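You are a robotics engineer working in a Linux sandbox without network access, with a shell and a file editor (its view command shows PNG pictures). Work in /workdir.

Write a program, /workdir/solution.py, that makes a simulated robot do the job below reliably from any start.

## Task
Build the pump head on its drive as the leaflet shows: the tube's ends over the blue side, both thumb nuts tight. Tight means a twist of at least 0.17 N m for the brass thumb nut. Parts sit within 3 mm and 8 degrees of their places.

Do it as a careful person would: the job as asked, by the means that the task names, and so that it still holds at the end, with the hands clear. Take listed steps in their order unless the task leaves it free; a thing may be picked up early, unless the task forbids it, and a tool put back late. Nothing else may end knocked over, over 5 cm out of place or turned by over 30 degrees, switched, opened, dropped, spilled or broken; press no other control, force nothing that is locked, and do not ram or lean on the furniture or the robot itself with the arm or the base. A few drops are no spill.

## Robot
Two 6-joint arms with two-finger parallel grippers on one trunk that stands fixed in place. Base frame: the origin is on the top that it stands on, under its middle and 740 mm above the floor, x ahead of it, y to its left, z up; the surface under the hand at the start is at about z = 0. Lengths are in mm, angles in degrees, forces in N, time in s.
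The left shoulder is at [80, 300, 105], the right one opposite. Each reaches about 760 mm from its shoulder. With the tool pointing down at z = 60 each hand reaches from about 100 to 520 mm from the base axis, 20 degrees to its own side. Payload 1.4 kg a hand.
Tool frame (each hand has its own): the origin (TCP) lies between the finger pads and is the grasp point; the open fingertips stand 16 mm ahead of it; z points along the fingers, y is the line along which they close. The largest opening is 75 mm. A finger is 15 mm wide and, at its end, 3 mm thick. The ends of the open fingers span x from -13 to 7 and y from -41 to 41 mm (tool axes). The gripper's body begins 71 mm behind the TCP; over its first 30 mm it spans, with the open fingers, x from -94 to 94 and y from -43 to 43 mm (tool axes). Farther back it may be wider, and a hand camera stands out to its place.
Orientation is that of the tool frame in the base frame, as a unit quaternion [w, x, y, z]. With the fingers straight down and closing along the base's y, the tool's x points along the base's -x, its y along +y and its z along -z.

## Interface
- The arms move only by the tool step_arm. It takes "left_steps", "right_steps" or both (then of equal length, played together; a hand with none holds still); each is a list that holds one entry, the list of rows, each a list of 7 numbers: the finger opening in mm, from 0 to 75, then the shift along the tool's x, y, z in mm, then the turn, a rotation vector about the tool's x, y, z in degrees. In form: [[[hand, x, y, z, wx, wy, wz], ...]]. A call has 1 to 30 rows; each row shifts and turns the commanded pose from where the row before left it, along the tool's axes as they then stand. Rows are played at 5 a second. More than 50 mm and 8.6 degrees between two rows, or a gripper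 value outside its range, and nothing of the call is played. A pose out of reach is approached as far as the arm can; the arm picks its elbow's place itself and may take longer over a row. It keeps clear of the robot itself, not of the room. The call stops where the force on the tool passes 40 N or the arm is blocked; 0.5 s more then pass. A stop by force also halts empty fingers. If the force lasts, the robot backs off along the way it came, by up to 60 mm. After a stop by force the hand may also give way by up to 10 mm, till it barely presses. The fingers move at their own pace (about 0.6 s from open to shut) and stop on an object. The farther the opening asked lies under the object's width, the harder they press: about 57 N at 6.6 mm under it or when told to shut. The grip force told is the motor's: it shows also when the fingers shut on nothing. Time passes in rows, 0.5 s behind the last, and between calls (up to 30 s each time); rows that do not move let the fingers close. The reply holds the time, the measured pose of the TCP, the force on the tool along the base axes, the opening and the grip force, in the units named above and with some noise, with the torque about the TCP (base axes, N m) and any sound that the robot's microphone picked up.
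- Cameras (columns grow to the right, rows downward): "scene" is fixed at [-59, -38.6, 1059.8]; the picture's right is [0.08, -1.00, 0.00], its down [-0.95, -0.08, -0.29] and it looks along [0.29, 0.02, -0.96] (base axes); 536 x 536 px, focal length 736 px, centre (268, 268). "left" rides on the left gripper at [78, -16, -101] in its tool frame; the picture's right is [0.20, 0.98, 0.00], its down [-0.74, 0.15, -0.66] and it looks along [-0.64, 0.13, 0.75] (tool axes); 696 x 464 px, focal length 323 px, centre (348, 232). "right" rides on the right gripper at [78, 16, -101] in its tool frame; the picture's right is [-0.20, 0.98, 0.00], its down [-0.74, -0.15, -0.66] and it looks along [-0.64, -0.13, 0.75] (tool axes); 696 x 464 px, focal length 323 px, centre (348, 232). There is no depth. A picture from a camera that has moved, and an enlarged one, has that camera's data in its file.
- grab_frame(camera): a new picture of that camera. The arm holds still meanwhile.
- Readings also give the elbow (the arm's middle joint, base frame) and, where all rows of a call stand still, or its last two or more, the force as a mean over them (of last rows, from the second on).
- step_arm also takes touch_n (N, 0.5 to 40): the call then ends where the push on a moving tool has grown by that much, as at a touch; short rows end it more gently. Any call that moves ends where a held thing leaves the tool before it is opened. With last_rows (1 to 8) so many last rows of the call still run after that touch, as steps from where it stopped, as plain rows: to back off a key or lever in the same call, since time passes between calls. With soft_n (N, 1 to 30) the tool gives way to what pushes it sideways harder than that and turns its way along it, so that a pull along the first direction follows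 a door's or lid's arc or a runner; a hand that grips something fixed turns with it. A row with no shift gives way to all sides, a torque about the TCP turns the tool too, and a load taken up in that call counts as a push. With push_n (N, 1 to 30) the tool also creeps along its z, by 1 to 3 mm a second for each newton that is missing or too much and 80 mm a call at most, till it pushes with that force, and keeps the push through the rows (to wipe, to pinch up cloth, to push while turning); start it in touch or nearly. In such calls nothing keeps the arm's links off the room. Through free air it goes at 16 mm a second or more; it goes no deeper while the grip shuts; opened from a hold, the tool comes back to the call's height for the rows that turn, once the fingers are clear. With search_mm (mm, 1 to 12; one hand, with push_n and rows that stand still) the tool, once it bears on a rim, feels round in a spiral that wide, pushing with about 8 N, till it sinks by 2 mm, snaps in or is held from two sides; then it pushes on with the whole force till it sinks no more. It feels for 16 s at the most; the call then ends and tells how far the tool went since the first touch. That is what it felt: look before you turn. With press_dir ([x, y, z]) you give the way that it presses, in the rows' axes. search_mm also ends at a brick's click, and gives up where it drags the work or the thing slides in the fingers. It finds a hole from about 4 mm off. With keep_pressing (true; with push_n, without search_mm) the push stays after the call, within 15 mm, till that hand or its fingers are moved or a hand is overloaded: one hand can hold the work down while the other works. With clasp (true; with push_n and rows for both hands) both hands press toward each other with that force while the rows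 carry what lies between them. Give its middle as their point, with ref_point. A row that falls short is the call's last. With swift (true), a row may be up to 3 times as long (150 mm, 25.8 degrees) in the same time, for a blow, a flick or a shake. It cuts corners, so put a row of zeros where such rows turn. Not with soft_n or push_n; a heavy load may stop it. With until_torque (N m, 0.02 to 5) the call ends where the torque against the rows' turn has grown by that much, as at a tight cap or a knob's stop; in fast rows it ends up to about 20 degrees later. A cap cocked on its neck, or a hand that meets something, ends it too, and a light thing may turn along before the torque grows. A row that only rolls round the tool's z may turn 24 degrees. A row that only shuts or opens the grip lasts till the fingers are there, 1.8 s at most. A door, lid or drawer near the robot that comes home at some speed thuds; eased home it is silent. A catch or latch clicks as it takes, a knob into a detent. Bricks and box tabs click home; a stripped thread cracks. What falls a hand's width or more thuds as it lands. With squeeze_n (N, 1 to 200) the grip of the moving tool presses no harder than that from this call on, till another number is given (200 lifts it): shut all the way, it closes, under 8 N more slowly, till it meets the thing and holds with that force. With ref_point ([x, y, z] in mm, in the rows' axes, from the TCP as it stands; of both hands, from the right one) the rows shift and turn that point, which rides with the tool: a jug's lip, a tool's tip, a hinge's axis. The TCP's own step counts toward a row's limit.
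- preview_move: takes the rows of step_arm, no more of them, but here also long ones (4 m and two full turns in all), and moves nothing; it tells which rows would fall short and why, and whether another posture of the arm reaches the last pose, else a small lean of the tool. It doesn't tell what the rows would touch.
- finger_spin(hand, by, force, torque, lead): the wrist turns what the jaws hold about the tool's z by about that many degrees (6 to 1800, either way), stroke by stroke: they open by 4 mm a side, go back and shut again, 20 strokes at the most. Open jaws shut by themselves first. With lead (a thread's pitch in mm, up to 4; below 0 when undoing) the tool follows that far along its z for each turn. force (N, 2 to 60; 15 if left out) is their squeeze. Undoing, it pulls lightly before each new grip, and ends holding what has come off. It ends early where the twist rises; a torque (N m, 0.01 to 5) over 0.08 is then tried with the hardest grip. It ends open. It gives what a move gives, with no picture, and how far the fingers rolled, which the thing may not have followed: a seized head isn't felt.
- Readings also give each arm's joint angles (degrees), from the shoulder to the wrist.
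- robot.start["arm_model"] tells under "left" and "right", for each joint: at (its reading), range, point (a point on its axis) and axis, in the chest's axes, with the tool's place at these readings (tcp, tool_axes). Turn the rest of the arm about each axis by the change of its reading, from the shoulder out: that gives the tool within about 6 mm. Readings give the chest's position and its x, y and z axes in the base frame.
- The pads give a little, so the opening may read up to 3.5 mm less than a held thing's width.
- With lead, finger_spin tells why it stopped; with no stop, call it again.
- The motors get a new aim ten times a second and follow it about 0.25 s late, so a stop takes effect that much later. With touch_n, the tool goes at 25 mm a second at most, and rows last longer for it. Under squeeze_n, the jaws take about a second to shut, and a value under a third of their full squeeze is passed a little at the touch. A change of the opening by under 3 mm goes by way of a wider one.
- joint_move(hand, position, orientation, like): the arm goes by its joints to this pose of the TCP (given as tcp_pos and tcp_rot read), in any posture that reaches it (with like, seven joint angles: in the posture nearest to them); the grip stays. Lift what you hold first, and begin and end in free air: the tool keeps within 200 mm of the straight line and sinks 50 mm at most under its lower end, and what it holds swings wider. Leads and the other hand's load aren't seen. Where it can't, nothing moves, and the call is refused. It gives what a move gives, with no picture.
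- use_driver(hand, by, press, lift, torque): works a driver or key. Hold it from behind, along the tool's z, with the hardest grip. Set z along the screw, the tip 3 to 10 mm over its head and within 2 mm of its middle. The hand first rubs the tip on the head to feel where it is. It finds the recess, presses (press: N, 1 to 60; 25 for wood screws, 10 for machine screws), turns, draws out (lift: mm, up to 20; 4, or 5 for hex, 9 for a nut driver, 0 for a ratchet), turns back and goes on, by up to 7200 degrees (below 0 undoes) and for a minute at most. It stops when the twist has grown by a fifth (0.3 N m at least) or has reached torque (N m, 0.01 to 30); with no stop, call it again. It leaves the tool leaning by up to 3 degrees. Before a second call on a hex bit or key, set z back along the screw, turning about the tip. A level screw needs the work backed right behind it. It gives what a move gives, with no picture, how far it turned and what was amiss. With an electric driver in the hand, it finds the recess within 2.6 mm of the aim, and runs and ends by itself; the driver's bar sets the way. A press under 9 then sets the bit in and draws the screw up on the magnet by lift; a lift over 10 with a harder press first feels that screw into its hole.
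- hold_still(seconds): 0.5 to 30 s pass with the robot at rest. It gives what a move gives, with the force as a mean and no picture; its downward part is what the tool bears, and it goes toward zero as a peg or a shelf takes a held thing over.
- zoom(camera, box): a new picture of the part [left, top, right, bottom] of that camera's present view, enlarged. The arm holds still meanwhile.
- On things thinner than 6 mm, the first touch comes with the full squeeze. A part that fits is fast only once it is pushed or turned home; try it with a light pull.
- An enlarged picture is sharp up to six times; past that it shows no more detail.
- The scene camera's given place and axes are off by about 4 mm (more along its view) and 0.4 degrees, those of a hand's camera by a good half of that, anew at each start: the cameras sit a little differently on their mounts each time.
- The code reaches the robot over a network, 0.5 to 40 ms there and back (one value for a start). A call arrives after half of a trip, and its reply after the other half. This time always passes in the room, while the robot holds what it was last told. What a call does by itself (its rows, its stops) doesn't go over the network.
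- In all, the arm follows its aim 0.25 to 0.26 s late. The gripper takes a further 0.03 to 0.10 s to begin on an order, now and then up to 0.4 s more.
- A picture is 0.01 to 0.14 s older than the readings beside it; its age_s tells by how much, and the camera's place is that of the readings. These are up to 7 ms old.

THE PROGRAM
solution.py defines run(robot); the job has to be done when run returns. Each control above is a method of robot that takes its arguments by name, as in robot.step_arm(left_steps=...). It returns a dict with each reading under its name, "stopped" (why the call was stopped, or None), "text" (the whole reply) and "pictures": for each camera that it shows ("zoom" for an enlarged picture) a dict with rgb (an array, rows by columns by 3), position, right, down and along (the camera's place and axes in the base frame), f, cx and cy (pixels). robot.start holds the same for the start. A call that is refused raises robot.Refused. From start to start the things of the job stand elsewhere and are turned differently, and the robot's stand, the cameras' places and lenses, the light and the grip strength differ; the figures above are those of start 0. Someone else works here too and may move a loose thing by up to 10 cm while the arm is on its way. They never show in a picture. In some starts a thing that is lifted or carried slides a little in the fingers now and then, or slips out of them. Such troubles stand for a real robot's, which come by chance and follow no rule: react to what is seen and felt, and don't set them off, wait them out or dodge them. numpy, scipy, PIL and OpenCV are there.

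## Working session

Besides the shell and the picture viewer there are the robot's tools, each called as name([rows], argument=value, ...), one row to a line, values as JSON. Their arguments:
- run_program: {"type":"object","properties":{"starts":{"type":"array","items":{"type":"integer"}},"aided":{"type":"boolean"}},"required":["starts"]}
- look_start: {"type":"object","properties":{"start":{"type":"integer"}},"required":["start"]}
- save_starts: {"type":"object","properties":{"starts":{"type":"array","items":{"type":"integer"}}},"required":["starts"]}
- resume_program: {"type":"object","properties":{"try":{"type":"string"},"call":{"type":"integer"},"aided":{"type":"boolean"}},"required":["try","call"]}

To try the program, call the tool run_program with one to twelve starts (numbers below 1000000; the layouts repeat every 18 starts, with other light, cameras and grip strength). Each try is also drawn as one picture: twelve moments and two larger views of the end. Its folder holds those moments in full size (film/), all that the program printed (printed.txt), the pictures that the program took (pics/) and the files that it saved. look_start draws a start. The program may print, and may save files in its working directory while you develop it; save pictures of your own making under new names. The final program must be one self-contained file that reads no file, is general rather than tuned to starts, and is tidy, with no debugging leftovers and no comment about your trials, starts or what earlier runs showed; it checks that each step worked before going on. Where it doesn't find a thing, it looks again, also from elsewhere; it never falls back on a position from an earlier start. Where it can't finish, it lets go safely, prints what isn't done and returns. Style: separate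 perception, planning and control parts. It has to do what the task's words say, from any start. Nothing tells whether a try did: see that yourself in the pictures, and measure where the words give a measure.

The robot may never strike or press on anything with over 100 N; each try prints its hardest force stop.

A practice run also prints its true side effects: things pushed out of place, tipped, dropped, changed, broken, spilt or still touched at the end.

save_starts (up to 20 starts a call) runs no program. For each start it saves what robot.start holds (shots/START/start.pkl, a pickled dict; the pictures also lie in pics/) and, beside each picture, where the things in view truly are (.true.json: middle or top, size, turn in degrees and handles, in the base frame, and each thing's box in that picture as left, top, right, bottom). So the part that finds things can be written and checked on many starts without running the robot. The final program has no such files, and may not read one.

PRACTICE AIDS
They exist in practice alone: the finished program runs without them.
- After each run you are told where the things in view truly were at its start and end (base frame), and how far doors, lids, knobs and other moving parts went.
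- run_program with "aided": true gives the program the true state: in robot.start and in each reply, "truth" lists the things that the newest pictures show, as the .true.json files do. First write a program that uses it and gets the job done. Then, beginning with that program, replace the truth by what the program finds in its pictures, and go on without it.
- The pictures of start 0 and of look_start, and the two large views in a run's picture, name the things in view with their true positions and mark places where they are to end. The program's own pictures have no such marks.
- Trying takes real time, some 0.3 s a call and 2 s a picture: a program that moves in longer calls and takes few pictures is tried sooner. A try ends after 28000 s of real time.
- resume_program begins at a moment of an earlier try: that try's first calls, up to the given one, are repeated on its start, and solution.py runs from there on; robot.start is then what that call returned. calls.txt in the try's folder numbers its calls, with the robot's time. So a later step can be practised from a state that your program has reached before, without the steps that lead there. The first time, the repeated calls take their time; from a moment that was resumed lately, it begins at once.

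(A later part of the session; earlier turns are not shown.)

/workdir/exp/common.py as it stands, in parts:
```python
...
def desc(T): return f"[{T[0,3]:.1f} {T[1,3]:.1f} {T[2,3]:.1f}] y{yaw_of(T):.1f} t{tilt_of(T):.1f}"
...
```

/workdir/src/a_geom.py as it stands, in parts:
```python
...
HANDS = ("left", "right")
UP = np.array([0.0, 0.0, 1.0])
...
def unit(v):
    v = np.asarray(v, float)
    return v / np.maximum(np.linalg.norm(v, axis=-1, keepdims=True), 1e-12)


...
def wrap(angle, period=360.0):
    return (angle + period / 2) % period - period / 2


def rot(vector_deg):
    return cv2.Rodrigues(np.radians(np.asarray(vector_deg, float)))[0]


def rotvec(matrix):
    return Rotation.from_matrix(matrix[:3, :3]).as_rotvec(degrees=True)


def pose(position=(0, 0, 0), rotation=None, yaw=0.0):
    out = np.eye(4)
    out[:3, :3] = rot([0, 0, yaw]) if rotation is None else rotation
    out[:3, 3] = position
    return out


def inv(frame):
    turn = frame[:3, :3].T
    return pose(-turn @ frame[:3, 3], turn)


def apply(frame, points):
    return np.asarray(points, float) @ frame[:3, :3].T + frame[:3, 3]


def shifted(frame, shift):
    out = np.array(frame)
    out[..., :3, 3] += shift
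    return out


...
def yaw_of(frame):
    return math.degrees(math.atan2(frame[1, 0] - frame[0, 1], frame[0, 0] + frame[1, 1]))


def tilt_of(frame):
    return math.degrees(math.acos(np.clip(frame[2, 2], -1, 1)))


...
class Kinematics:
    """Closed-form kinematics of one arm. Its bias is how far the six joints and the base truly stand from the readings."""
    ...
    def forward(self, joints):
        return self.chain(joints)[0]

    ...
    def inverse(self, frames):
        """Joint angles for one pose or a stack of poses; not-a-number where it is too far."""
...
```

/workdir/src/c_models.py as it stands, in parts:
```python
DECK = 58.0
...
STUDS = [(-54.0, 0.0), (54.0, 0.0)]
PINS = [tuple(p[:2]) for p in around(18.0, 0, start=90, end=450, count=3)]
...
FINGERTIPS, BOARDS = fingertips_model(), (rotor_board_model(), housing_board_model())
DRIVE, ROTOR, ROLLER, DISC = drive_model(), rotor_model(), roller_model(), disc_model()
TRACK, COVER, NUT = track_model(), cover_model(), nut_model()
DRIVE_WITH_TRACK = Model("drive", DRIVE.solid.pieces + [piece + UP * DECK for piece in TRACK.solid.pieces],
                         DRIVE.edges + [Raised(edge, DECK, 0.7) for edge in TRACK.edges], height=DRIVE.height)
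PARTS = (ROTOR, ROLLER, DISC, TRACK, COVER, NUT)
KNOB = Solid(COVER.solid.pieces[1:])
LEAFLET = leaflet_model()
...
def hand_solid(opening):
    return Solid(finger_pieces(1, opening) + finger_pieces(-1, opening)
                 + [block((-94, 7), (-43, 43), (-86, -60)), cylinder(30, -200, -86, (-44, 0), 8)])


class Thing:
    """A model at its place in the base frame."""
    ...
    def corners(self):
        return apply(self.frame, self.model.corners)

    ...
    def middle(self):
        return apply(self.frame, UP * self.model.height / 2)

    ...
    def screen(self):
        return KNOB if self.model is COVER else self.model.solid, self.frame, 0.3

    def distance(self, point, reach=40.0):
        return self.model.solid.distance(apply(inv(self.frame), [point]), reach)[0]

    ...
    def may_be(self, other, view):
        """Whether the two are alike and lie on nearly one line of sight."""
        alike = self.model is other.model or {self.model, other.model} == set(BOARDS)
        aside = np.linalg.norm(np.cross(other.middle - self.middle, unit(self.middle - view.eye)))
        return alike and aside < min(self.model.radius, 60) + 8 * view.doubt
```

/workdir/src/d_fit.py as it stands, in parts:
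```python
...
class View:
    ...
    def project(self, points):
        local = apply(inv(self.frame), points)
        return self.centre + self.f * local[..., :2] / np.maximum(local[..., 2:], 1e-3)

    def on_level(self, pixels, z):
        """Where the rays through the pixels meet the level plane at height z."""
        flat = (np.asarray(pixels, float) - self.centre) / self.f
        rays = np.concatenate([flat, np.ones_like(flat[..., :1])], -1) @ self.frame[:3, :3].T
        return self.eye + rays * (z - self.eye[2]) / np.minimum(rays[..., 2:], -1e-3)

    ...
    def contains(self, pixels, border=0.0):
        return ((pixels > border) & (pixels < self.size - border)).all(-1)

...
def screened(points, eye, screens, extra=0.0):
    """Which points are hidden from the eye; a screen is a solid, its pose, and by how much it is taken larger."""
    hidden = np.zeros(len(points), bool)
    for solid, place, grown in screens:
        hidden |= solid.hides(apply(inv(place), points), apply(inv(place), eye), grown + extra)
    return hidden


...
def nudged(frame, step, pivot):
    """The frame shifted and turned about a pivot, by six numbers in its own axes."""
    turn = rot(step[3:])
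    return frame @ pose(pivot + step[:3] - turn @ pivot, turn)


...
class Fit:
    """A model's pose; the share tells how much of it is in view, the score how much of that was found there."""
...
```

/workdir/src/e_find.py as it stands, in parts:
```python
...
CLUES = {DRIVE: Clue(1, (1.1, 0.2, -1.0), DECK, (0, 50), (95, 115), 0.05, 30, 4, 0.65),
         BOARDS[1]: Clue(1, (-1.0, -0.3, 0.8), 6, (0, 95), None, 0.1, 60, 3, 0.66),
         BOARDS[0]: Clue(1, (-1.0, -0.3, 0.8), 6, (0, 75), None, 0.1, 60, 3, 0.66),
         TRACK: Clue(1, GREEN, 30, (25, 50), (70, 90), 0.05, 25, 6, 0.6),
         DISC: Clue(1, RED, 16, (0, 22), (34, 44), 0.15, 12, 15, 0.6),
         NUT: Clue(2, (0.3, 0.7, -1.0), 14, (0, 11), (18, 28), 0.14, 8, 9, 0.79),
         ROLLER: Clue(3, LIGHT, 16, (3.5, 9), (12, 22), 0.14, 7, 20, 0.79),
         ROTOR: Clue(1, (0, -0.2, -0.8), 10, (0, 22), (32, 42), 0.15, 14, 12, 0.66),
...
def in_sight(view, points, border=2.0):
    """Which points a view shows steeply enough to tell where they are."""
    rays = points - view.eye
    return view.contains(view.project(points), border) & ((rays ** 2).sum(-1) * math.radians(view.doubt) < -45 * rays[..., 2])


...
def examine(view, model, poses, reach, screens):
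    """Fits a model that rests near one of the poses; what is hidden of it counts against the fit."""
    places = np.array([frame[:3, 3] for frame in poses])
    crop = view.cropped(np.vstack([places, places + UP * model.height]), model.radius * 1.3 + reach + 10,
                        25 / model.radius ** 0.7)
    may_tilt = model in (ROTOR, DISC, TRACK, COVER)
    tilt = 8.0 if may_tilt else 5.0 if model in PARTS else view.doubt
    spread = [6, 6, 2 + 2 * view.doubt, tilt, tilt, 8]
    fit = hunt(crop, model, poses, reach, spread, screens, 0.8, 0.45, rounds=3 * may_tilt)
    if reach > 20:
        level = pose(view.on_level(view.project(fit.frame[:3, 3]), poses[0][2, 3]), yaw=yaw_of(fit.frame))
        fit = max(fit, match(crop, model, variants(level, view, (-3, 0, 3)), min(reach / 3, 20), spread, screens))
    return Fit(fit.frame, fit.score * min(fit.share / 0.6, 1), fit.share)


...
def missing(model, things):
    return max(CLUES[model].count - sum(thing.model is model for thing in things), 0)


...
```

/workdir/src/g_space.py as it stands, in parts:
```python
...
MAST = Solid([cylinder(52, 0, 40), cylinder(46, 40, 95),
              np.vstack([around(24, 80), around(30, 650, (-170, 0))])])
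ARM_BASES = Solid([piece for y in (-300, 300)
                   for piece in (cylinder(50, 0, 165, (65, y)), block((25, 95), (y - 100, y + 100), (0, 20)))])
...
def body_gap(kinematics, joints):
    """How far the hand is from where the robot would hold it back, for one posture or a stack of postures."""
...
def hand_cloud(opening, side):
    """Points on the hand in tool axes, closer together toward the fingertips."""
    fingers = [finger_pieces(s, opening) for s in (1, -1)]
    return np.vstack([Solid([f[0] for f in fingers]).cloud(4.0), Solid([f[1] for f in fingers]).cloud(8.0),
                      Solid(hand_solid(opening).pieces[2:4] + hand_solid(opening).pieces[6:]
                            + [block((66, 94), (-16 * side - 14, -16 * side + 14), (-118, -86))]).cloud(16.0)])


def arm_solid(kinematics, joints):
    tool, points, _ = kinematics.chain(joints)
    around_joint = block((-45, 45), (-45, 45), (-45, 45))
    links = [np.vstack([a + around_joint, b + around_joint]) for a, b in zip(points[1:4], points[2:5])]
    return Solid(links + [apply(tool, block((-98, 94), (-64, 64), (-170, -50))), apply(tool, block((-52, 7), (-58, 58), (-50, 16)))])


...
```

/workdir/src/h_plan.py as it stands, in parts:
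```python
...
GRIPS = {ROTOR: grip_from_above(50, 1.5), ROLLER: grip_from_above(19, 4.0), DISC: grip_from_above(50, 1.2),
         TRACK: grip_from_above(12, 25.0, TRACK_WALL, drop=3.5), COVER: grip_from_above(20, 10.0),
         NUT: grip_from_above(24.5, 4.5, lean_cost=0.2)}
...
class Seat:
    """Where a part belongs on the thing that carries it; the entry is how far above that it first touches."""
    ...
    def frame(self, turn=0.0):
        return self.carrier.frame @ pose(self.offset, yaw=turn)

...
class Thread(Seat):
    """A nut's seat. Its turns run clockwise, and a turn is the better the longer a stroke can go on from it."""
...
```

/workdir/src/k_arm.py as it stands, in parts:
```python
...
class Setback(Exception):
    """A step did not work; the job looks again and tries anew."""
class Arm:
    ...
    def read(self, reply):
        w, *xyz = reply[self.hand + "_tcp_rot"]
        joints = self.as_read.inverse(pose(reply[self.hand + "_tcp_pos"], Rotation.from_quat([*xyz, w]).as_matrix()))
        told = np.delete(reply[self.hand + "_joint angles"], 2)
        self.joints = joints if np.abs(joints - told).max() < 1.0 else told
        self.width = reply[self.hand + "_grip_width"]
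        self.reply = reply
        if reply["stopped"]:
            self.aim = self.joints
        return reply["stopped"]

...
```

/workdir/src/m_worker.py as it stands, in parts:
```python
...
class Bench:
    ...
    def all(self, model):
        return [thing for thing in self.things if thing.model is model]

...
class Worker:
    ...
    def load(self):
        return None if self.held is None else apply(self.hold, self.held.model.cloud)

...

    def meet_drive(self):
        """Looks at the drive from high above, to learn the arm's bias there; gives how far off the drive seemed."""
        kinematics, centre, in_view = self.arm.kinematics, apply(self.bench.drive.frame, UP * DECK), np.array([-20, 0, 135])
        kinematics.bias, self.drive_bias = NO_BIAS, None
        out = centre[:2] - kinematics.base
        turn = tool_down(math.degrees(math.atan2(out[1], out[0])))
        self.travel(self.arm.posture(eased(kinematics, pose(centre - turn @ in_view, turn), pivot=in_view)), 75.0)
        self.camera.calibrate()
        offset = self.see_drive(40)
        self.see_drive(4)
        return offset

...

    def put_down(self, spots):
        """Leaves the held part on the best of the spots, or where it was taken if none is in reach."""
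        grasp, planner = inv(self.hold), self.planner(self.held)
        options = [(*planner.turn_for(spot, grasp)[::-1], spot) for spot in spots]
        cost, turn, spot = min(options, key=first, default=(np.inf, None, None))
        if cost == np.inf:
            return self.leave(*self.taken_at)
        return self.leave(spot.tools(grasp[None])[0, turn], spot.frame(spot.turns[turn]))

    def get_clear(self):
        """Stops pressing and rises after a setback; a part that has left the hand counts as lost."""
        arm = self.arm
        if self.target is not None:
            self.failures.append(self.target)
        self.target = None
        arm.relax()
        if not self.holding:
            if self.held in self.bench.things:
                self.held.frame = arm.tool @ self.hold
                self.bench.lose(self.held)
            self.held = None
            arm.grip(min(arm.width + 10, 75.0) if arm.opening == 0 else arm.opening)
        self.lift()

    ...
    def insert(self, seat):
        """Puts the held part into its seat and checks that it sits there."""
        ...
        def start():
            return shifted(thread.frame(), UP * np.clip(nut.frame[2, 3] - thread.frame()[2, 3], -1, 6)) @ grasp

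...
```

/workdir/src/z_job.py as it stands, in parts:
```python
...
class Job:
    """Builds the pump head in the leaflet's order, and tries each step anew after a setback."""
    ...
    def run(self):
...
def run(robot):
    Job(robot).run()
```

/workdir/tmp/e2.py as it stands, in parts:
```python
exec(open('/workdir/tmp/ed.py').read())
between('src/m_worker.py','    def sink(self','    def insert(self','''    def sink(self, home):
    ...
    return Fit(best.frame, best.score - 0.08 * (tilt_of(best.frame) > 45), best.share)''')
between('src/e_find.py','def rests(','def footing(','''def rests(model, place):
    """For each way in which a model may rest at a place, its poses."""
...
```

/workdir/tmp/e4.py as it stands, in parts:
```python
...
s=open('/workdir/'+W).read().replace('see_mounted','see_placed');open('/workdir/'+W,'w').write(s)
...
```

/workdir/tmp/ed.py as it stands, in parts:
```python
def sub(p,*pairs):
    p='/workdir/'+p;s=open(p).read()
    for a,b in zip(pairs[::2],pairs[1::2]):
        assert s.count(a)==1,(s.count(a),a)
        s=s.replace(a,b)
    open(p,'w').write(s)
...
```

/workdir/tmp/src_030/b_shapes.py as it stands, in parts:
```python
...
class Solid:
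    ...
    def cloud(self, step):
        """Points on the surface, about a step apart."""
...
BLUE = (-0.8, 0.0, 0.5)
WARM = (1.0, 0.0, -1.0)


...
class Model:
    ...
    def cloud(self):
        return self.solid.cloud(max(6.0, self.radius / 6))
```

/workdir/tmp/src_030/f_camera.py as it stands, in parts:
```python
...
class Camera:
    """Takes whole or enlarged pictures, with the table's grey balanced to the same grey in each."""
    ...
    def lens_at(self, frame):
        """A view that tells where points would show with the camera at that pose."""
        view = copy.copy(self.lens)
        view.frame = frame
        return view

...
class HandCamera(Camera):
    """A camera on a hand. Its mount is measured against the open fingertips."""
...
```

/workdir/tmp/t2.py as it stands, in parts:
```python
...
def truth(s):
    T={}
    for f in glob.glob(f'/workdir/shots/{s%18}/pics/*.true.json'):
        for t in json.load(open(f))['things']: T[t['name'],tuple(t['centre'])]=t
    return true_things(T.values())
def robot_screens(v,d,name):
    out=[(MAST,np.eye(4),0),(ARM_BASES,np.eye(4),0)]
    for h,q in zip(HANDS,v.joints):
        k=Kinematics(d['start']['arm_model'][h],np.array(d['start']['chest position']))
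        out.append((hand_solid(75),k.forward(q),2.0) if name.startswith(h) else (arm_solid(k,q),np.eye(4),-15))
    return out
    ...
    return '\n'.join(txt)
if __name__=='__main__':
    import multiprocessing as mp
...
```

```bash
cd /workdir && export OMP_NUM_THREADS=1 OPENBLAS_NUM_THREADS=1 && cat > tmp/t14.py <<'E'
__name__='x'
exec(open('/workdir/tmp/t2.py').read())
for n in range(18):
    T=sorted(truth(n),key=lambda t:t.model.name)
    print(n,' '.join(f"{t.model.name[:3]}{t.model.name[-1]}({t.frame[0,3]:.0f},{t.frame[1,3]:.0f}"+(f",z{t.frame[2,3]:.0f}" if t.frame[2,3]>3 else '')+(f",{yaw_of(t.frame):.0f}°" if t.model.period>130 else '')+")" for t in T))
E
python3 tmp/t14.py; python3 - <<'E'
import json,glob
for n in (0,2,5,14):
    T={}
    for f in glob.glob(f'/workdir/shots/{n}/pics/*.true.json'):
        for t in json.load(open(f))['things']: T[t['name'],tuple(t['centre'])]=t
    print(n,[(t['name'],[round(c) for c in t['centre']],[round(c) for c in t['size']]) for t in T.values() if not any(w in t['name'] for w in ('pump','roller','nut','track','board'))])
E
```

```text
0 covr(341,-248,z16,-99°) disc(322,226,z14) drie(244,62,-18°) houd(269,-237,-99°) leat(558,44,-95°) nutt(402,-63) nutt(464,-249) rolr(102,37) rolr(416,263) rolr(413,85) rotr(189,279,z4) rotd(290,274,-89°) trak(206,-157,z6,-135°)
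1 covr(397,-327,z14,-127°) disc(320,153,z14) drie(261,-36,-77°) houd(289,-273,-89°) leat(555,-16,-94°) nutt(113,-203) nutt(219,-436) rolr(142,-82) rolr(147,35) rolr(404,-49) rotr(148,262) rotd(296,206,-99°) trak(235,-274,z6,-89°)
2 covr(282,-1,z4,2°) disc(317,319,z14) drie(343,147,155°) houd(290,-129,-83°) leat(574,135,-87°) nutt(325,-282) nutt(339,-223,z6) rolr(414,316) rolr(396,269) rolr(173,191) rotr(171,398) rotd(285,367,-90°) trak(-4,-117,-71°)
3 covr(437,16,-96°) disc(360,253,z14) drie(310,82,-86°) houd(343,-204,-86°) leat(616,97,-94°) nutt(429,-296,z6) nutt(312,-261,z6) rolr(193,141) rolr(469,138) rolr(142,210) rotr(238,332,z4) rotd(327,300,-88°) trak(135,34,51°)
4 covr(394,-472,z6,-8°) disc(342,58,z14) drie(183,-136,-155°) houd(349,-394,-81°) leat(627,-115,-88°) nutt(347,-93) nutt(178,-314) rolr(470,181) rolr(336,-172) rolr(64,50) rotr(202,65) rotd(312,107,-92°) trak(82,-527,17°)
5 covr(443,-250,z8,-93°) disc(370,262,z14) drie(299,66,99°) houd(345,-166,-80°) leat(623,81,-89°) nutt(287,-348) nutt(112,-183) rolr(140,159) rolr(198,21) rotr(195,257) rotd(336,309,-87°) trak(291,-176,z6,-80°)
6 covr(211,-355,-159°) disc(351,281,z14) drie(169,106,-172°) houd(323,-196,-93°) leat(619,97,-89°) nutt(333,172) nutt(364,70) rolr(205,213) rolr(450,250) rolr(443,99) rotr(474,327) rotd(325,332,-97°) trak(298,-237,z6,175°)
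7 covr(476,-129,z10,-14°) disc(367,369,z14) drie(333,182,-123°) houd(336,-65,-104°) leat(624,166,-92°) nutt(442,1,z6) nutt(138,-109) rolr(460,205) rolr(154,374) rolr(174,451) rotr(180,198) rotd(335,417,-90°) trak(291,-221,-125°)
8 covr(427,-354,z12,23°) disc(323,121,z14) drie(292,-133,-172°) houd(299,-350,-84°) leat(564,-59,-88°) nutt(380,-10) nutt(139,-232) rolr(117,159) rolr(433,150) rolr(321,-11) rotr(191,138,z4) rotd(295,171,-94°) trak(178,-525,152°)
9 covr(442,-353,z12,17°) disc(346,161,z14) drie(231,-32,179°) houd(343,-293,-87°) leat(615,-21,-87°) nutt(362,-22) rolr(457,63) rolr(446,-61) rolr(368,32) rotr(202,285,z4) rotd(311,207,-87°) trak(218,-462,-45°)
10 covr(190,-395,178°) disc(352,226,z14) drie(439,74,-91°) houd(335,-233,-90°) leat(622,26,-91°) nutt(308,-141,z6) nutt(233,2) rolr(262,98) rolr(73,85) rolr(362,-69) rotr(325,339,z12) rotd(319,273,-89°) trak(113,-86,83°)
11 covr(208,-413,z6,147°) disc(380,157,z14) drie(217,-3,174°) houd(332,-302,-87°) leat(619,-15,-92°) nutt(429,-117) nutt(335,-397,z6) rolr(457,73) rolr(353,66) rolr(282,278,z6) rotr(414,304,z4) rotd(353,208,-96°) trak(263,-194,z4,-45°)
12 covr(182,45,104°) disc(367,269,z14) drie(391,39,23°) houd(319,-191,-94°) leat(624,97,-91°) nutt(264,158) nutt(204,-352) rolr(406,184) rolr(135,207) rolr(180,147) rotr(314,424,z4) rotd(335,317,-90°) trak(194,-219,z5,177°)
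13 covr(400,-107,z16,162°) disc(367,369,z14) drie(325,136,-161°) houd(318,-76,-94°) leat(620,195,-93°) nutt(459,70) nutt(126,145) rolr(451,265) rolr(379,278) rolr(209,358) rotr(178,220) rotd(335,417,-90°) trak(183,-63,z4,-115°)
14 covr(443,-429,z16,-36°) disc(348,62,z14) drie(318,-134,-154°) houd(337,-404,-90°) leat(613,-93,-89°) nutt(97,-519) nutt(475,-198) rolr(86,164) rolr(164,-148) rolr(414,145) rotr(459,5) rotd(317,110,-90°) trak(283,-404,z6,-90°)
15 covr(390,-381,z8,-95°) disc(367,169,z14) drie(202,-26,149°) houd(328,-291,-88°) leat(609,-19,-86°) nutt(367,21) nutt(394,-62) rolr(373,303,z6) rolr(209,111) rolr(376,359) rotr(442,77) rotd(335,217,-90°) trak(274,-294,z6,-88°)
16 covr(452,-474,z10,130°) disc(367,69,z14) drie(347,-172,24°) houd(315,-402,-92°) leat(628,-109,-92°) nutt(200,-81) nutt(345,-407,z6) rolr(158,56) rolr(501,176) rolr(117,-101) rotr(471,15) rotd(335,117,-90°) trak(193,-497,z4,132°)
17 covr(91,-460,-111°) disc(317,19,z14) drie(233,-216,166°) houd(291,-429,-87°) leat(582,-160,-91°) nutt(368,-193) nutt(352,-336,z6) rolr(148,-110) rolr(80,-139) rolr(47,-83) rotr(289,154,z6) rotd(285,67,-90°) trak(364,-456,z6,136°)Traceback (most recent call last):
  File "<stdin>", line 6, in <module>
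KeyError: 'size'
```

```bash
cd /workdir && export OMP_NUM_THREADS=1 OPENBLAS_NUM_THREADS=1 && (time python3 tmp/t2.py scene $(seq 18 35)) 2>&1 | cut -c1-250
```

```text
18 scene 26s drie *96|rotd *81|houd *73 61|trak *91|disc *79|nutt *92 *90|rolr *91 *90 *89 56|rotr *85|covr 
    MISS ['cover[ 341. -248.]']
19 scene 26s drie *94|rotd 63|houd *94|trak *89|disc *84|nutt *92|rolr *82 *81 *72|rotr *85 63|covr *87
    MISS ['roller[147.  35.]', 'nut[ 219. -436.]', 'rotor board[296. 206.]']
20 scene 26s drie *90 *44|rotd |houd *96|trak |disc *32|nutt *91 *89|rolr *84 *84|rotr |covr *90
    MISS ['rotor[171. 398.]', 'roller[414. 316.]', 'disc[317. 319.]', 'track[  -4. -117.]', 'rotor board[285. 367.]']
21 scene 27s drie *97 *97|rotd *76|houd *95|trak *92|disc *88|nutt *94 *92|rolr *89 *85 *81|rotr *89|covr *92
22 scene 27s drie *90|rotd *88 63|houd *97|trak |disc *87|nutt *95 *92 57|rolr *90 *90 57 57|rotr *93|covr *78
    MISS ['roller[470. 181.]', 'track[  82. -527.]']
23 scene 23s drie *92|rotd *73 63|houd *96|trak *91|disc *87|nutt *96 *91|rolr *89 *87|rotr *91|covr *83
24 scene 31s drie *89|rotd *85 66|houd *97 70|trak *92|disc *86|nutt *93 *93|rolr *88 *85 *84|rotr *92|covr 
    MISS ['cover[ 211. -355.]']
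25 scene 22s drie *59|rotd *80|houd |trak |disc *88|nutt *92|rolr *85 *81 *80|rotr *91|covr *80
    MISS ['drive[333. 182.]', 'track[ 291. -221.]', 'nut[ 138. -109.]', 'housing board[336. -65.]']
26 scene 31s drie *96|rotd *88 58|houd *74|trak *91|disc *85|nutt *88 *83|rolr *87 *84 *82 55|rotr *84|covr 
    MISS ['cover[ 427. -354.]']
27 scene 20s drie *94|rotd *84|houd *80|trak |disc *90|nutt *87 *84|rolr *81 *77 *75|rotr *87|covr *64 *36
    MISS ['roller[457.  63.]', 'roller[368.  32.]', 'track[ 218. -462.]']
28 scene 30s drie *95|rotd *92|houd *91|trak *92|disc *88|nutt *88 *84|rolr *88 *87 *84 58|rotr *89 56|covr 
    MISS ['cover[ 190. -395.]']
29 scene 28s drie *92|rotd *77|houd *88|trak *56|disc *96|nutt *93 *88 *87|rolr *84 *78 *77 *76|rotr *88|covr *82 *35
    MISS ['roller[457.  73.]', 'roller[353.  66.]', 'track[ 263. -194.]']
30 scene 18s drie *86|rotd *86|houd *94|trak *91|disc *84|nutt *94 *92|rolr *85 *79 *79|rotr |covr *84
    MISS ['rotor[314. 424.]', 'roller[406. 184.]']
31 scene 27s drie *93 *91|rotd *90|houd *71 61|trak |disc *97|nutt *87|rolr *83 *76 *75|rotr *86|covr *91 *40
    MISS ['roller[451. 265.]', 'roller[379. 278.]', 'track[183. -63.]', 'nut[126. 145.]']
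32 scene 27s drie *98|rotd *90|houd |trak |disc *86|nutt *94 *92|rolr *88 *86 *86 60|rotr *91|covr 
    MISS ['track[ 283. -404.]', 'cover[ 443. -429.]', 'housing board[ 337. -404.]']
33 scene 29s drie *88|rotd *93 68|houd *92|trak *66|disc *88|nutt *90 *87|rolr *88 *86 *83|rotr *92|covr 
    MISS ['cover[ 390. -381.]']
34 scene 21s drie *95|rotd 61 58|houd *94|trak *81|disc *90|nutt *93 *91|rolr *77 *68|rotr *90|covr *75
    MISS ['roller[158.  56.]', 'roller[501. 176.]', 'roller[ 117. -101.]', 'rotor board[335. 117.]']
35 scene 22s drie *84|rotd *92|houd |trak |disc *76|nutt *91|rolr *88 *85 *84|rotr *85|covr *69
    MISS ['track[ 364. -456.]', 'nut[ 352. -336.]', 'housing board[ 291. -429.]']

real	4m1.262s
user	7m40.944s
sys	0m1.498s
```

```bash
cd /workdir && export OMP_NUM_THREADS=1 OPENBLAS_NUM_THREADS=1 && python3 - <<'E'
exec(open('tmp/ed.py').read())
sub('src/e_find.py','(18, 28), 0.14, 8, 9, 0.79)','(18, 28), 0.14, 8, 9, 0.76)','(12, 22), 0.14, 7, 20, 0.79)','(12, 22), 0.14, 7, 20, 0.73)',
 'fit.score * min(fit.share / 0.6, 1)','fit.score * min(fit.share / (0.6 if model.radius > 20 else 0.8), 1)')
sub('src/b_shapes.py','WARM = (1.0, 0.0, -1.0)\n','')
E
(python3 tmp/t2.py left,right $(seq 18 35) > tmp/t2_hands.txt 2>&1 &) ; python3 - <<'E'
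import json,glob
for n in (0,2,5,14):
    T={}
    for f in glob.glob(f'/workdir/shots/{n}/pics/*.true.json'):
        for t in json.load(open(f))['things']: T[t['name'],tuple(t['centre'])]=t
    print(n,[(t['name'],[round(c) for c in t['centre']],t.get('size')) for t in T.values() if not any(w in t['name'] for w in ('pump','roller','nut','track','board'))])
E
grep -h -E "no free way|SETBACK" runs/030_start56/trace.txt | head; grep -h ">>" runs/030_start*/trace.txt | cut -c1-260 | sed 's/^ *[0-9]* *[0-9]*s *//' | cut -c1-200 | sort | uniq -c | sort -rn | head -20
```

```text
0 [('yellow spill cloth', [476, 484, 21], None), ('white spill cloth', [289, 508, 18], None)]
2 [('yellow spill cloth', [476, 584, 21], None)]
5 [('white spill cloth', [339, 558, 18], None), ('yellow spill cloth', [526, 534, 21], None)]
14 [('white spill cloth', [339, 358, 18], None), ('yellow spill cloth', [526, 334, 21], None)]
 210   265s       SETBACK in travel there is no free way
 215   270s     SETBACK in travel there is no free way
 219   273s     SETBACK in travel there is no free way
 223   277s     SETBACK in travel there is no free way
 228   283s     SETBACK in travel the right arm was stopped on its way: stopped in row 10 (right hand): the held thing left the tool; the commanded pose is now the measured one
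 339   401s     SETBACK in insert the track does not sit right
      1 >> step_arm ['time: 873.4', 'right hand out of reach, approached as far as the arm can: row 1 (row 1: joint 4 at its end (1 is at the shoulder); short by 21.0 mm and 3.0 degrees)', "right joints allow
```

```bash
cd /workdir && export OMP_NUM_THREADS=1 OPENBLAS_NUM_THREADS=1 && cat > tmp/sim.py <<'E'
# kinematic simulator with stub perception. usage: sim.py [-v] [-f faultrate] seeds...   (seed<18: true layout)
__name__='x'
exec(open('/workdir/tmp/t2.py').read())
import traceback,collections
W=None
def footprint(t): return cv2.convexHull(np.float32(t.corners[:,:2]))
def layout(seed):
    R=np.random.default_rng(seed);U=R.uniform
    if seed<18: T=truth(seed);c=[t for t in T if t.model is LEAFLET][0].frame[1,3]
    else:
        c=U(-160,195)
        T=[Thing(LEAFLET,pose([U(555,628),c,0],yaw=U(-95,-85))),Thing(BOARDS[0],pose([U(285,350),c+U(215,250),0],yaw=U(-99,-86))),Thing(BOARDS[1],pose([U(270,348),c-U(235,310),0],yaw=U(-104,-80)))]
        T.append(Thing(DISC,T[1].frame@pose([48,33,14],yaw=U(0,120))))
    box={DRIVE:(170,440,-75,60),TRACK:(-5,365,-470,-100),COVER:(90,476,-420,-50),ROTOR:(150,475,30,330),NUT:(95,475,-430,70),ROLLER:(45,500,-120,290)}
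    for m,(x0,x1,y0,y1) in box.items():
        while sum(t.model is m for t in T)<CLUES[m].count:
            t=Thing(m,pose([U(x0,x1),c+U(y0,y1),0],yaw=U(0,360)))
            if m is ROLLER and U()<0.03: t.frame=t.frame@pose([-8,0,9.5],rot([0,90,0]))
            p=apply(t.frame,m.cloud)
            if abs(t.middle[1])>535 or min(np.hypot(t.middle[0]-65,abs(t.middle[1])-300),999)<88 or np.hypot(t.middle[0]-65,abs(t.middle[1])-300)>490: continue
            if min(s.distance(p).min() for s in (MAST,ARM_BASES))<12: continue
            if any(b.model in BOARDS and b.model.solid.distance(apply(inv(b.frame),p)).min()<1 for b in T):
                if m is DRIVE: continue
                t.frame=shifted(t.frame,UP*6.2);p=p+UP*6.2
                if not any(b.model in BOARDS and b.distance(t.middle*[1,1,0]+UP*3)<0 for b in T): continue
            if any(o.model.solid.distance(apply(inv(o.frame),p)).min()<(0.1 if o.model in BOARDS else 15) for o in T): continue
            if any(o.model in (TRACK,) and np.linalg.norm((o.middle-t.middle)[:2])<60 for o in T): continue
            T.append(t)
    if seed==14:
        t=[t for t in T if t.model is ROLLER and t.middle[0]>400][0];t.frame=pose(t.middle*[1,1,0],yaw=170)@pose([-8,0,9.5],rot([0,90,0]))
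    return T
class SimArm:
    def __init__(s,w,hand):
        m=w.start['arm_model'][hand],np.array(w.start['chest position']);s.k,s.t=Kinematics(*m),Kinematics(*m)
        s.t.bias=np.r_[w.R.normal(size=6)*[0.6,0.6,0.6,1.5,1.5,1.5],0,0,0];s.q=np.delete(w.start[hand+'_joint angles'],2);s.cmd=s.k.forward(s.q)
        s.width=75.0;s.held=None;s.hand=hand
    @property
    def tool(s): return s.t.forward(s.q)
class World:
    class Refused(Exception): pass
    def __init__(s,seed,faults):
        s.R=np.random.default_rng(seed+999);s.faults=faults
        s.start=pickle.load(open(f'/workdir/shots/{seed%18}/start.pkl','rb'));s.T=layout(seed);s.arms={h:SimArm(s,h) for h in HANDS}
        s.time=0;s.notes=[];s.hits={};s.calls=0;s.log=[];s.moved=False
        for h,a in s.arms.items():
            x,y,z,w=Rotation.from_matrix(a.cmd[:3,:3]).as_quat();s.start[h+'_tcp_pos']=a.cmd[:3,3].tolist();s.start[h+'_tcp_rot']=[w,x,y,z]
    def note(s,*a): s.notes.append(' '.join(map(str,a)));s.log.append(f'{s.time:.0f} ## '+s.notes[-1])
    def reply(s,stopped=None):
        r=dict(stopped=stopped,time=s.time,text='');s.calls+=1;s.time+=0.5
        if s.time>5000: raise TimeoutError('cap')
        for h,a in s.arms.items():
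            f=a.k.forward(a.q);x,y,z,w=Rotation.from_matrix(f[:3,:3]).as_quat()
            r.update({h+'_tcp_pos':f[:3,3],h+'_tcp_rot':[w,x,y,z],h+'_joint angles':np.insert(a.q,2,0),h+'_grip_width':a.width})
            if stopped: a.cmd=f
        return r
    def where(s):
        return '/'.join(f.name for f in traceback.extract_stack() if f.name in ('pick','travel','release','leave','enter','sink','twist','tighten','get_clear','meet_drive','search','park','lift','jump'))
    def collide(s,a):
        tool=a.tool;p=apply(tool,hand_cloud(round(a.width),a.k.side));load=None if a.held is None else apply(a.held.frame,a.held.model.cloud)
        def hit(what,d):
            k=(what,s.where())
            if d>s.hits.get(k,0): s.hits[k]=d;s.log.append(f'{s.time:.0f} ## hit {what} {d:.0f}')
        if p[:,2].min()<-2: hit('table',-p[:,2].min())
        o=s.arms[HANDS[a.hand=='left']]
        for name,solid,frame,t in [(t.model.name,t.model.solid,t.frame,t) for t in s.T if t is not a.held and np.linalg.norm(t.middle-tool[:3,3])<t.model.radius+260]+[('mast',MAST,np.eye(4),None),('base',ARM_BASES,np.eye(4),None)]:
            d=solid.distance(apply(inv(frame),p),5).min()
            if d<-1.5: hit('hand-'+name,-d)
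            if load is not None and not (t is not None and (t.mounted or t.model is DRIVE) and any(w in s.where() for w in ('sink','twist','enter','release')) and 'travel' not in s.where()):
                d=solid.distance(apply(inv(frame),load),5).min()
                if d<-3 and not (t is not None and t.model in BOARDS and 'travel' not in s.where()): hit(a.held.model.name+'-'+name,-d)
    def seats(s):
        d=[t for t in s.T if t.model is DRIVE][0];r=[t for t in s.T if t.model is ROTOR][0]
        out=[Seat(ROTOR,d,(0,0,DECK),8),Seat(TRACK,d,(0,0,DECK),46),Seat(COVER,d,(0,0,DECK+34),12)]+[Thread(d,x) for x in STUDS]
        return out+([Seat(ROLLER,r,(*p,8),23) for p in PINS]+[Seat(DISC,r,(0,0,24),7)] if r.mounted else [])
    def drop(s,t,fall=False):
        for seat in s.seats():
            p=inv(seat.frame())@t.frame
            if seat.model is t.model and np.hypot(*p[:2,3])<1.5 and p[2,3]<seat.entry and not fall:
                yaw=yaw_of(p);per=t.model.period
                if per>20 and abs(wrap(yaw,per))>5: continue
                z=0 if t.model is not NUT else getattr(t,'z',5)
                t.frame=seat.frame(yaw-wrap(yaw,per) if per>20 else yaw)@pose(UP*z);t.mounted=True
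                if t.model is NUT: t.z=z
                return
        t.mounted=False;place=t.middle*[1,1,0];lying=t.model in (ROLLER,NUT) and (s.R.random()<0.5 if fall else tilt_of(t.frame)>42)
        for i in range(400):
            f=pose(place+(s.R.normal(size=3)*[1,1,0]*(i*0.6+15*fall)),yaw=yaw_of(t.frame) if tilt_of(t.frame)<45 else s.R.uniform(0,360))
            if lying: f=f@pose([-t.model.height/2,0,t.model.radius],rot([0,90,0]))
            for z in (0,6.2):
                p=apply(shifted(f,UP*z),t.model.cloud)
                if all(o is t or o.model.solid.distance(apply(inv(o.frame),p)).min()>0.1 for o in s.T) and min(x.distance(p).min() for x in (MAST,ARM_BASES))>0:
                    t.frame=shifted(f,UP*z)
                    if i>3 and not fall: s.note('put',t.model.name,'on something')
                    return
    def step_arm(s,left_steps=None,right_steps=None,until_torque=None,squeeze_n=None):
        a=s.arms['left' if left_steps else 'right'];rows=(left_steps or right_steps)[0]
        for r in rows:
            if np.linalg.norm(r[1:4])>50 or np.linalg.norm(r[4:])>8.6 or not 0<=r[0]<=75: raise s.Refused(f'bad row {r}')
        for r in rows:
            s.time+=0.2;before=a.tool
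            a.cmd=a.cmd@pose(r[1:4],rot(r[4:]));q=a.k.inverse(a.cmd);q[5]=a.q[5]+wrap(q[5]-a.q[5])
            if np.isnan(q).any() or (q<a.k.limits[:,0]-.5).any() or (q>a.k.limits[:,1]+.5).any(): s.note('short',s.where(),q.round())
            elif body_gap(a.k,q)<-6: s.hits['held back',s.where()]=max(-body_gap(a.k,q),s.hits.get(('held back',s.where()),0));a.q=q
            else: a.q=q
            t=a.held
            if t is not None:
                if t.model is NUT and until_torque:
                    if not t.mounted: s.drop(t)
                    t.z-=4*abs(rotvec(a.tool@inv(before))[2])/360;t.frame[2,3]=DECK+39+max(t.z,-0.8)
                    if t.z<-0.8: t.tight=getattr(t,'tight',0) or squeeze_n or until_torque>0.2;return s.reply('torque')
                elif not (t.model is NUT and t.mounted): t.frame=a.tool@a.hold
                if r[0]>a.width: a.held=None;s.drop(t)
                elif not t.mounted and 'travel' in s.where() and s.R.random()<s.faults/25:
                    s.note('SLIP',t.model.name);a.held=None;s.drop(t,True);a.width=0;return s.reply('the held thing left the tool')
            if a.held is None:
                if r[0]==0 and a.width>0:
                    a.width=0
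                    for t in s.T:
                        if t.model in PARTS and t.model.solid.distance(apply(inv(t.frame)@a.tool,[[0,0,13],[0,0,8],[0,0,15]])).min()<(1 if t.model is not ROTOR else 3):
                            a.held,a.width=t,GRIPS[t.model].width-1;t.mounted=t.mounted and t.model is NUT
                            if t.model is not TRACK and not t.mounted:
                                c=apply(inv(a.tool),t.middle);t.frame=shifted(t.frame,-a.tool[:3,1]*c[1])
                            a.hold=inv(a.tool)@t.frame
                    if a.held is None: s.note('empty grasp')
                elif r[0]>0: a.width=r[0]
            s.collide(a)
        if s.faults and not s.moved and s.R.random()<s.faults/60 and 'travel' in s.where():
            loose=[t for t in s.T if t.model in PARTS and not t.mounted and t is not a.held]
            if loose:
                t=loose[s.R.integers(len(loose))];s.moved=True;d=s.R.uniform(0,7);t.frame=shifted(t.frame,np.array([np.cos(d),np.sin(d),0])*s.R.uniform(40,100));n=len(s.notes);s.drop(t);del s.notes[n:];s.note('MOVED',t.model.name,t.middle.round())
        return s.reply()
    def joint_move(s,hand,position,orientation,like):
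        a=s.arms[hand];q=np.delete(like,2)
        for a.q in np.linspace(a.q,q,8): s.collide(a)
        a.cmd=a.k.forward(q);s.time+=2;return s.reply()
    def true_cam(s,cam): return cam.lens.frame if cam.name=='scene' else s.arms[cam.name].tool@cam.mount
    def seen(s,view,t):
        eye=view.true[:3,3];tv=copy.copy(view);tv.frame=view.true;p=apply(t.frame,t.model.cloud[::2])
        if t.model is COVER: p=np.vstack([p,apply(t.frame,KNOB.pieces[0])])
        scr=[(o.screen[0],o.frame,-1.0) for o in s.T if o is not t and o.model not in BOARDS and not (t.model is DRIVE and o.mounted)]+[(MAST,np.eye(4),0),(ARM_BASES,np.eye(4),0)]
        scr+=[(hand_solid(round(a.width)),a.tool,-1.0) if h==view.name else (arm_solid(a.t,a.q),np.eye(4),-15) for h,a in s.arms.items()]
        ok=tv.contains(tv.project(p),2)&((p-eye)@view.true[:3,2]>10)&~screened(p,eye,scr)
        return view.frame@inv(view.true)@t.frame,ok.mean()
def _view(cam,*a):
    v=cam.lens_at(cam.frame);v.true=W.true_cam(cam);v.name=cam.name;W.time+=0.3;return v
Camera.whole=Camera.enlarged=Camera.mosaic=_view
def _cal(s): s.mount_score=0.9;return True
HandCamera.calibrate=_cal
def stubfit(view,model,guesses,reach):
    m=DRIVE if model is DRIVE_WITH_TRACK else model;best=Fit(guesses[0],0.3,1)
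    for t in W.T:
        if t.model is not m: continue
        f,share=W.seen(view,t);mid=apply(f,UP*m.height/2)
        def off(g): return np.linalg.norm(np.cross(apply(g,UP*m.height/2)-mid,unit(mid-view.eye)))
        g=min(guesses,key=off)
        if off(g)>reach*1.15+1 or share<(0.12 if reach<12 else 0.3) or abs(tilt_of(g)-tilt_of(f))>35: continue
        if m.period<360: f=min((f@pose(yaw=y) for y in np.arange(0,360,m.period or 2)),key=lambda x:np.abs(x-g)[:3,:3].sum())
        if m is ROLLER and f[:3,2]@g[:3,2]<0: f=f@pose(UP*16,rot([180,0,0]))
        if m is ROLLER and tilt_of(f)>45: f=min((f@pose(yaw=y) for y in np.arange(0,360,2)),key=lambda x:x[2,0])
        if m.period>130 and min(np.linalg.norm(rotvec(inv(g)@f)) for g in guesses)>15: continue
        best=max(best,Fit(nudged(f,W.R.normal(size=6)*0.12,UP*0),0.9-off(g)/1000,share))
    return best
def refine(view,model,frame,spread,reach,screens=()): return stubfit(view,model,[frame],reach+2)
def match(view,model,guesses,reach,spread,screens=(),*a,**k): return stubfit(view,model,guesses,reach)
hunt=match
def examine(view,model,poses,reach,screens): return stubfit(view,model,poses,reach)
class TableMap:
    def __init__(s,*a): pass
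    def clutter(s): return np.zeros((0,3))
def scan(view,known,screens,shunned=()):
    out=[];W.time+=20
    for t in W.T:
        f,share=W.seen(view,t)
        if share<(0.4 if t.model is LEAFLET else 0.65) or not in_sight(view,apply(f,UP*10)) or W.R.random()<0.15 or t.middle[2]>50 and t.model in PARTS: continue
        if t.model is LEAFLET: f=t.frame
        else:
            c=view.on_level(view.project(apply(f,UP*t.model.height/2)),t.middle[2]);f=shifted(t.frame,c-t.middle+W.R.normal(size=3)*[3,3,1])
        n=Thing(t.model,f)
        if (any(k.model is LEAFLET for k in known) if t.model is LEAFLET else not missing(t.model,known+out)) or any(n.may_be(o,view) for o in [*known,*out,*shunned]): continue
        out.append(n)
    if W.R.random()<W.faults/2:
        m=(NUT,ROLLER)[W.R.integers(2)];n=Thing(m,pose([W.R.uniform(100,520),W.R.uniform(-500,500),0]))
        if missing(m,known+out) and in_sight(view,n.middle) and all(t.distance(n.middle)>20 for t in W.T): out.append(n);W.note('FALSE',m.name,n.middle.round())
    return out,[]
def logged(cls,name,fmt):
    f=getattr(cls,name)
    def g(s,*a,**k):
        W.log.append(f'{W.time:.0f} {s.arm.hand[0] if hasattr(s,"arm") else ""} {name} {fmt(s,*a)}')
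        return f(s,*a,**k)
    setattr(cls,name,g)
logged(Worker,'pick',lambda s,p,seat:f'{p.model.name} {desc(p.frame)} -> {type(seat).__name__} {seat.frame()[:3,3].round()}')
logged(Worker,'travel',lambda s,q,*a:f'{s.arm.joints.round()} -> {q.round()} {s.arm.kinematics.forward(q)[:3,3].round()}')
for n in ('enter','tighten','put_down','get_clear','meet_drive'): logged(Worker,n,lambda *a:'')
logged(Job,'search',lambda s,c,n:[m.name for m in c])
def _sinit(s,msg): Exception.__init__(s,msg);W.note('!',msg,'@'+W.where())
Setback.__init__=_sinit
def one(a):
    global W,print
    seed,faults,verbose=a;W=World(seed,faults);t0=time.time();said=[];_p=print;print=said.append
    try: Job(W).run()
    except Exception: said.append(traceback.format_exc()[-700:])
    print=_p
    ok=all(t.mounted and (t.model is not NUT or getattr(t,'tight',0)) for t in W.T if t.model in PARTS) and not said
    c=collections.Counter(W.notes)
    return ('\n'.join(W.log)+'\n' if verbose else '')+f"{seed} {'ok' if ok else 'FAILED'} {W.time:.0f}s cpu {time.time()-t0:.0f} "+' | '.join(said)+' '+'; '.join(f'{k}'+(f' x{n}' if n>1 else '') for k,n in list(c.items())[:12])+' '+' '.join(f'[{k[0]} {k[1]} {d:.0f}]' for k,d in W.hits.items())
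args=sys.argv[1:];verbose='-v' in args;faults=float(args[args.index('-f')+1]) if '-f' in args else 0
seeds=[int(a) for i,a in enumerate(args) if a.isdigit() and args[i-1:i]!=['-f']]
if seeds:
    import multiprocessing as mp,__main__;__main__.one=one;one.__module__='__main__';cv2.setNumThreads(1)
    with mp.get_context('fork').Pool(2) as p:
        for r in p.imap_unordered(one,[(s,faults,verbose) for s in seeds]): print(r,flush=True)
E
time python3 tmp/sim.py -v 0 2>&1 | tail -80 | cut -c1-220
```

```text
253 r meet_drive 
253 r travel [ -8. -28. 100.  82.  90.   0.] -> [63. 22. 63. 84. 90. -0.] [223.  22. 187.]
257 r pick rotor [134.19  63.39   1.01] yaw -138.1 tilt 0.00 -> Seat [244.  62.  58.]
257 r travel [63. 22. 63. 84. 90. -0.] -> [ 86.  30.  71.  83.  92. -57.] [133.  64. 106.]
268 ## hit hand-roller 3
272 r enter 
272 r travel [ 81.  23.  93.  63.  78. -72.] -> [ 65.  27.  66.  84.  78. -88.] [245.  60. 144.]
286 ## put rotor on something
289 ## ! the rotor is not where it was @
289 l get_clear 
291 r get_clear 
294 r travel [ 65.  25.  67.  84.  78. -88.] -> [ -8. -28. 100.  82.  90.   0.] [ 239. -331.  239.]
299  search ['rotor']
320 l travel [ -8. -28. 100.  82.  90.   0.] -> [ 15.  20.  68.  85.  90. 105.] [429. 161. 193.]
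343 l travel [ 15.  20.  68.  85.  90. 105.] -> [ -8. -28. 100.  82.  90.   0.] [232. 328. 240.]
346 r meet_drive 
346 r travel [ -8. -28. 100.  82.  90.   0.] -> [63. 22. 63. 84. 90. -0.] [223.  22. 187.]
350 r pick rotor [326.32 163.73  -0.68] yaw -138.1 tilt 0.00 -> Seat [244.  62.  58.]
350 r travel [63. 22. 63. 84. 90. -0.] -> [ 60.  57.  30.  73.  84. -12.] [325. 159.  84.]
362 r enter 
362 r travel [ 59.  58.  35.  71.  80. -23.] -> [ 62.  21.  76.  66.  81. -20.] [243.  58. 143.]
373 ## hit hand-drive 2
375 ## hit hand-drive 2
376 ## put rotor on something
379 ## ! the rotor is not where it was @
379 l get_clear 
381 r get_clear 
384 r travel [ 62.  23.  71.  71.  81. -20.] -> [ -8. -28. 100.  82.  90.   0.] [ 239. -332.  237.]
388  search ['rotor']
408 l meet_drive 
408 l travel [ -8. -28. 100.  82.  90.   0.] -> [52.  3. 86. 84. 90. -0.] [222.  91. 190.]
411 l pick rotor [295.23 150.4   -1.77] yaw -137.7 tilt 0.00 -> Seat [244.  62.  58.]
411 l travel [52.  3. 86. 84. 90. -0.] -> [ 23.   0. 119.  63.  89. 107.] [295. 150.  70.]
426 l enter 
426 l travel [ 23.   1. 121.  59.  89. 107.] -> [50. 16. 84. 81. 89. 13.] [244.  62. 141.]
442 ## put rotor on something
446 ## ! the rotor is not where it was @
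446 l get_clear 
449 r get_clear 
451 l travel [50. 16. 82. 84. 89. 14.] -> [ -8. -28. 100.  82.  90.   0.] [236. 326. 242.]
454  search ['rotor']
474 l meet_drive 
474 l travel [ -8. -28. 100.  82.  90.   0.] -> [52.  3. 86. 84. 90. -0.] [222.  91. 190.]
477 l pick rotor [128.81  94.54  -1.71] yaw 102.3 tilt 0.00 -> Seat [244.  62.  58.]
477 l travel [52.  3. 86. 84. 90. -0.] -> [ 79. -11. 128.  65.  84. -88.] [130.  95.  70.]
491 l enter 
491 l travel [ 78. -10. 130.  61.  84. -88.] -> [  57.    5.   97.   82.   85. -110.] [245.  62. 142.]
505 ## put rotor on something
509 ## ! the rotor is not where it was @
509 l get_clear 
512 r get_clear 
514 l travel [  58.    5.   94.   84.   86. -109.] -> [ -8. -28. 100.  82.  90.   0.] [236. 326. 242.]
519  search ['rotor']
540 l meet_drive 
540 l travel [ -8. -28. 100.  82.  90.   0.] -> [52.  3. 86. 84. 90. -0.] [222.  91. 190.]
543 l pick rotor [188.45 -13.56   1.79] yaw 102.2 tilt 0.00 -> Seat [244.  62.  58.]
543 l travel [52.  3. 86. 84. 90. -0.] -> [ 69.  25.  85.  72.  89. -17.] [188. -14.  87.]
554 l enter 
554 l travel [ 70.  31.  85.  71.  91. -17.] -> [ 57.  18.  82.  85.  92. -29.] [244.  62. 142.]
568 ## put rotor on something
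571 ## ! the rotor is not where it was @
571 l get_clear 
575 r get_clear 
576 l travel [ 58.  15.  83.  84.  93. -28.] -> [ -8. -28. 100.  82.  90.   0.] [236. 326. 242.]
580  search ['rotor']
600 l travel [ -8. -28. 100.  82.  90.   0.] -> [ 15.  20.  68.  85.  90. 105.] [431. 155. 192.]
624 l travel [ 15.  20.  68.  85.  90. 105.] -> [ -8. -28. 100.  82.  90.   0.] [236. 326. 242.]
626 r travel [ -8. -28. 100.  82.  90.   0.] -> [ 65.   0.  95.  85.  90. -55.] [203. -93. 167.]
651 r meet_drive 
651 r travel [ 65.  -0.  95.  85.  90. -55.] -> [63. 22. 63. 84. 90. -0.] [223.  21. 187.]
654 r pick rotor [376.33  19.99  -0.3 ] yaw 102.2 tilt 0.00 -> Seat [244.  62.  58.]
654 r travel [63. 22. 63. 84. 90. -0.] -> [41. 49. 47. 84. 88. 48.] [376.  20.  71.]
667 r enter 
667 r travel [41. 52. 46. 83. 88. 48.] -> [57. 30. 63. 83. 87. 64.] [243.  60. 144.]
682 ## put rotor on something
685 ## ! the rotor is not where it was @
685 l get_clear 
687 r get_clear 
690 r travel [57. 29. 62. 84. 87. 64.] -> [ -8. -28. 100.  82.  90.   0.] [ 239. -332.  238.]
0 FAILED 694s cpu 34 Not done: rotor and all after it, because the rotor is not where it was. put rotor on something x7; ! the rotor is not where it was @ x7 [hand-roller pick 3] [hand-drive enter 2] [hand-drive release 
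real	0m34.914s
user	0m24.471s
sys	0m0.278s
```

```bash
cd /workdir && export OMP_NUM_THREADS=1 OPENBLAS_NUM_THREADS=1 && sed -i 's|^            if seat.model is t.model and np.hypot(\*p\[:2,3\])<1.5|            if seat.model is t.model and np.hypot(*p[:2,3])<8: s.log.append("   drop "+desc(p))\n&|' tmp/sim.py && time python3 tmp/sim.py -v 0 2>&1 | head -30 | cut -c1-220
```

```text
5  search ['leaflet', 'drive', 'rotor', 'roller', 'disc', 'track', 'cover', 'nut']
25 r travel [ -8. -28. 100.  82.  90.   0.] -> [-10.  20.  68.  85.  90.  55.] [ 418. -326.  180.]
48 r travel [-10.  20.  68.  85.  90.  55.] -> [ -8. -28. 100.  82.  90.   0.] [ 234. -324.  236.]
50 l travel [ -8. -28. 100.  82.  90.   0.] -> [-10.  20.  68.  85.  90.  55.] [418. 327. 180.]
73 l travel [-10.  20.  68.  85.  90.  55.] -> [-10.   0.  95.  85.  90.  55.] [307. 307. 167.]
94 l travel [-10.  -0.  95.  85.  90.  55.] -> [ -8. -28. 100.  82.  90.   0.] [234. 325. 236.]
97 r travel [ -8. -28. 100.  82.  90.   0.] -> [-10.   0.  95.  85.  90.  55.] [ 306. -307.  167.]
119 r travel [-10.  -0.  95.  85.  90.  55.] -> [-10.   0.  95.  85.  90. -55.] [ 294. -378.  167.]
143 r travel [-10.  -0.  95.  85.  90. -55.] -> [ -8. -28. 100.  82.  90.   0.] [ 234. -324.  236.]
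145 l travel [ -8. -28. 100.  82.  90.   0.] -> [-10.   0.  95.  85.  90. -55.] [294. 378. 167.]
168  search ['rotor']
188 l meet_drive 
188 l travel [-10.  -0.  95.  85.  90. -55.] -> [52.  2. 86. 84. 90. -0.] [221.  96. 190.]
191 l pick rotor [188.53 277.47   2.35] yaw -38.0 tilt 0.00 -> Seat [244.  67.  58.]
191 l travel [52.  2. 86. 84. 90. -0.] -> [  2. -21. 135.  68.  89.  25.] [188. 277.  74.]
204 l enter 
204 l travel [  1. -21. 139.  63.  89.  24.] -> [ 55.  15.  85.  81.  89. -22.] [244.  67. 142.]
   drop [-2.18  1.51 -2.85] yaw -120.1 tilt 2.10
220 ## put rotor on something
223 ## ! the rotor is not where it was @
223 l get_clear 
227 r get_clear 
228 l travel [ 55.  16.  82.  85.  89. -22.] -> [ -8. -28. 100.  82.  90.   0.] [232. 328. 240.]
232  search ['rotor']
253 r meet_drive 
253 r travel [ -8. -28. 100.  82.  90.   0.] -> [63. 22. 63. 84. 90. -0.] [223.  22. 187.]
257 r pick rotor [134.19  63.39   1.01] yaw -138.1 tilt 0.00 -> Seat [244.  62.  58.]
257 r travel [63. 22. 63. 84. 90. -0.] -> [ 86.  30.  71.  83.  92. -57.] [133.  64. 106.]
268 ## hit hand-roller 3
272 r enter 
real	0m36.147s
user	0m25.157s
sys	0m0.270s
```

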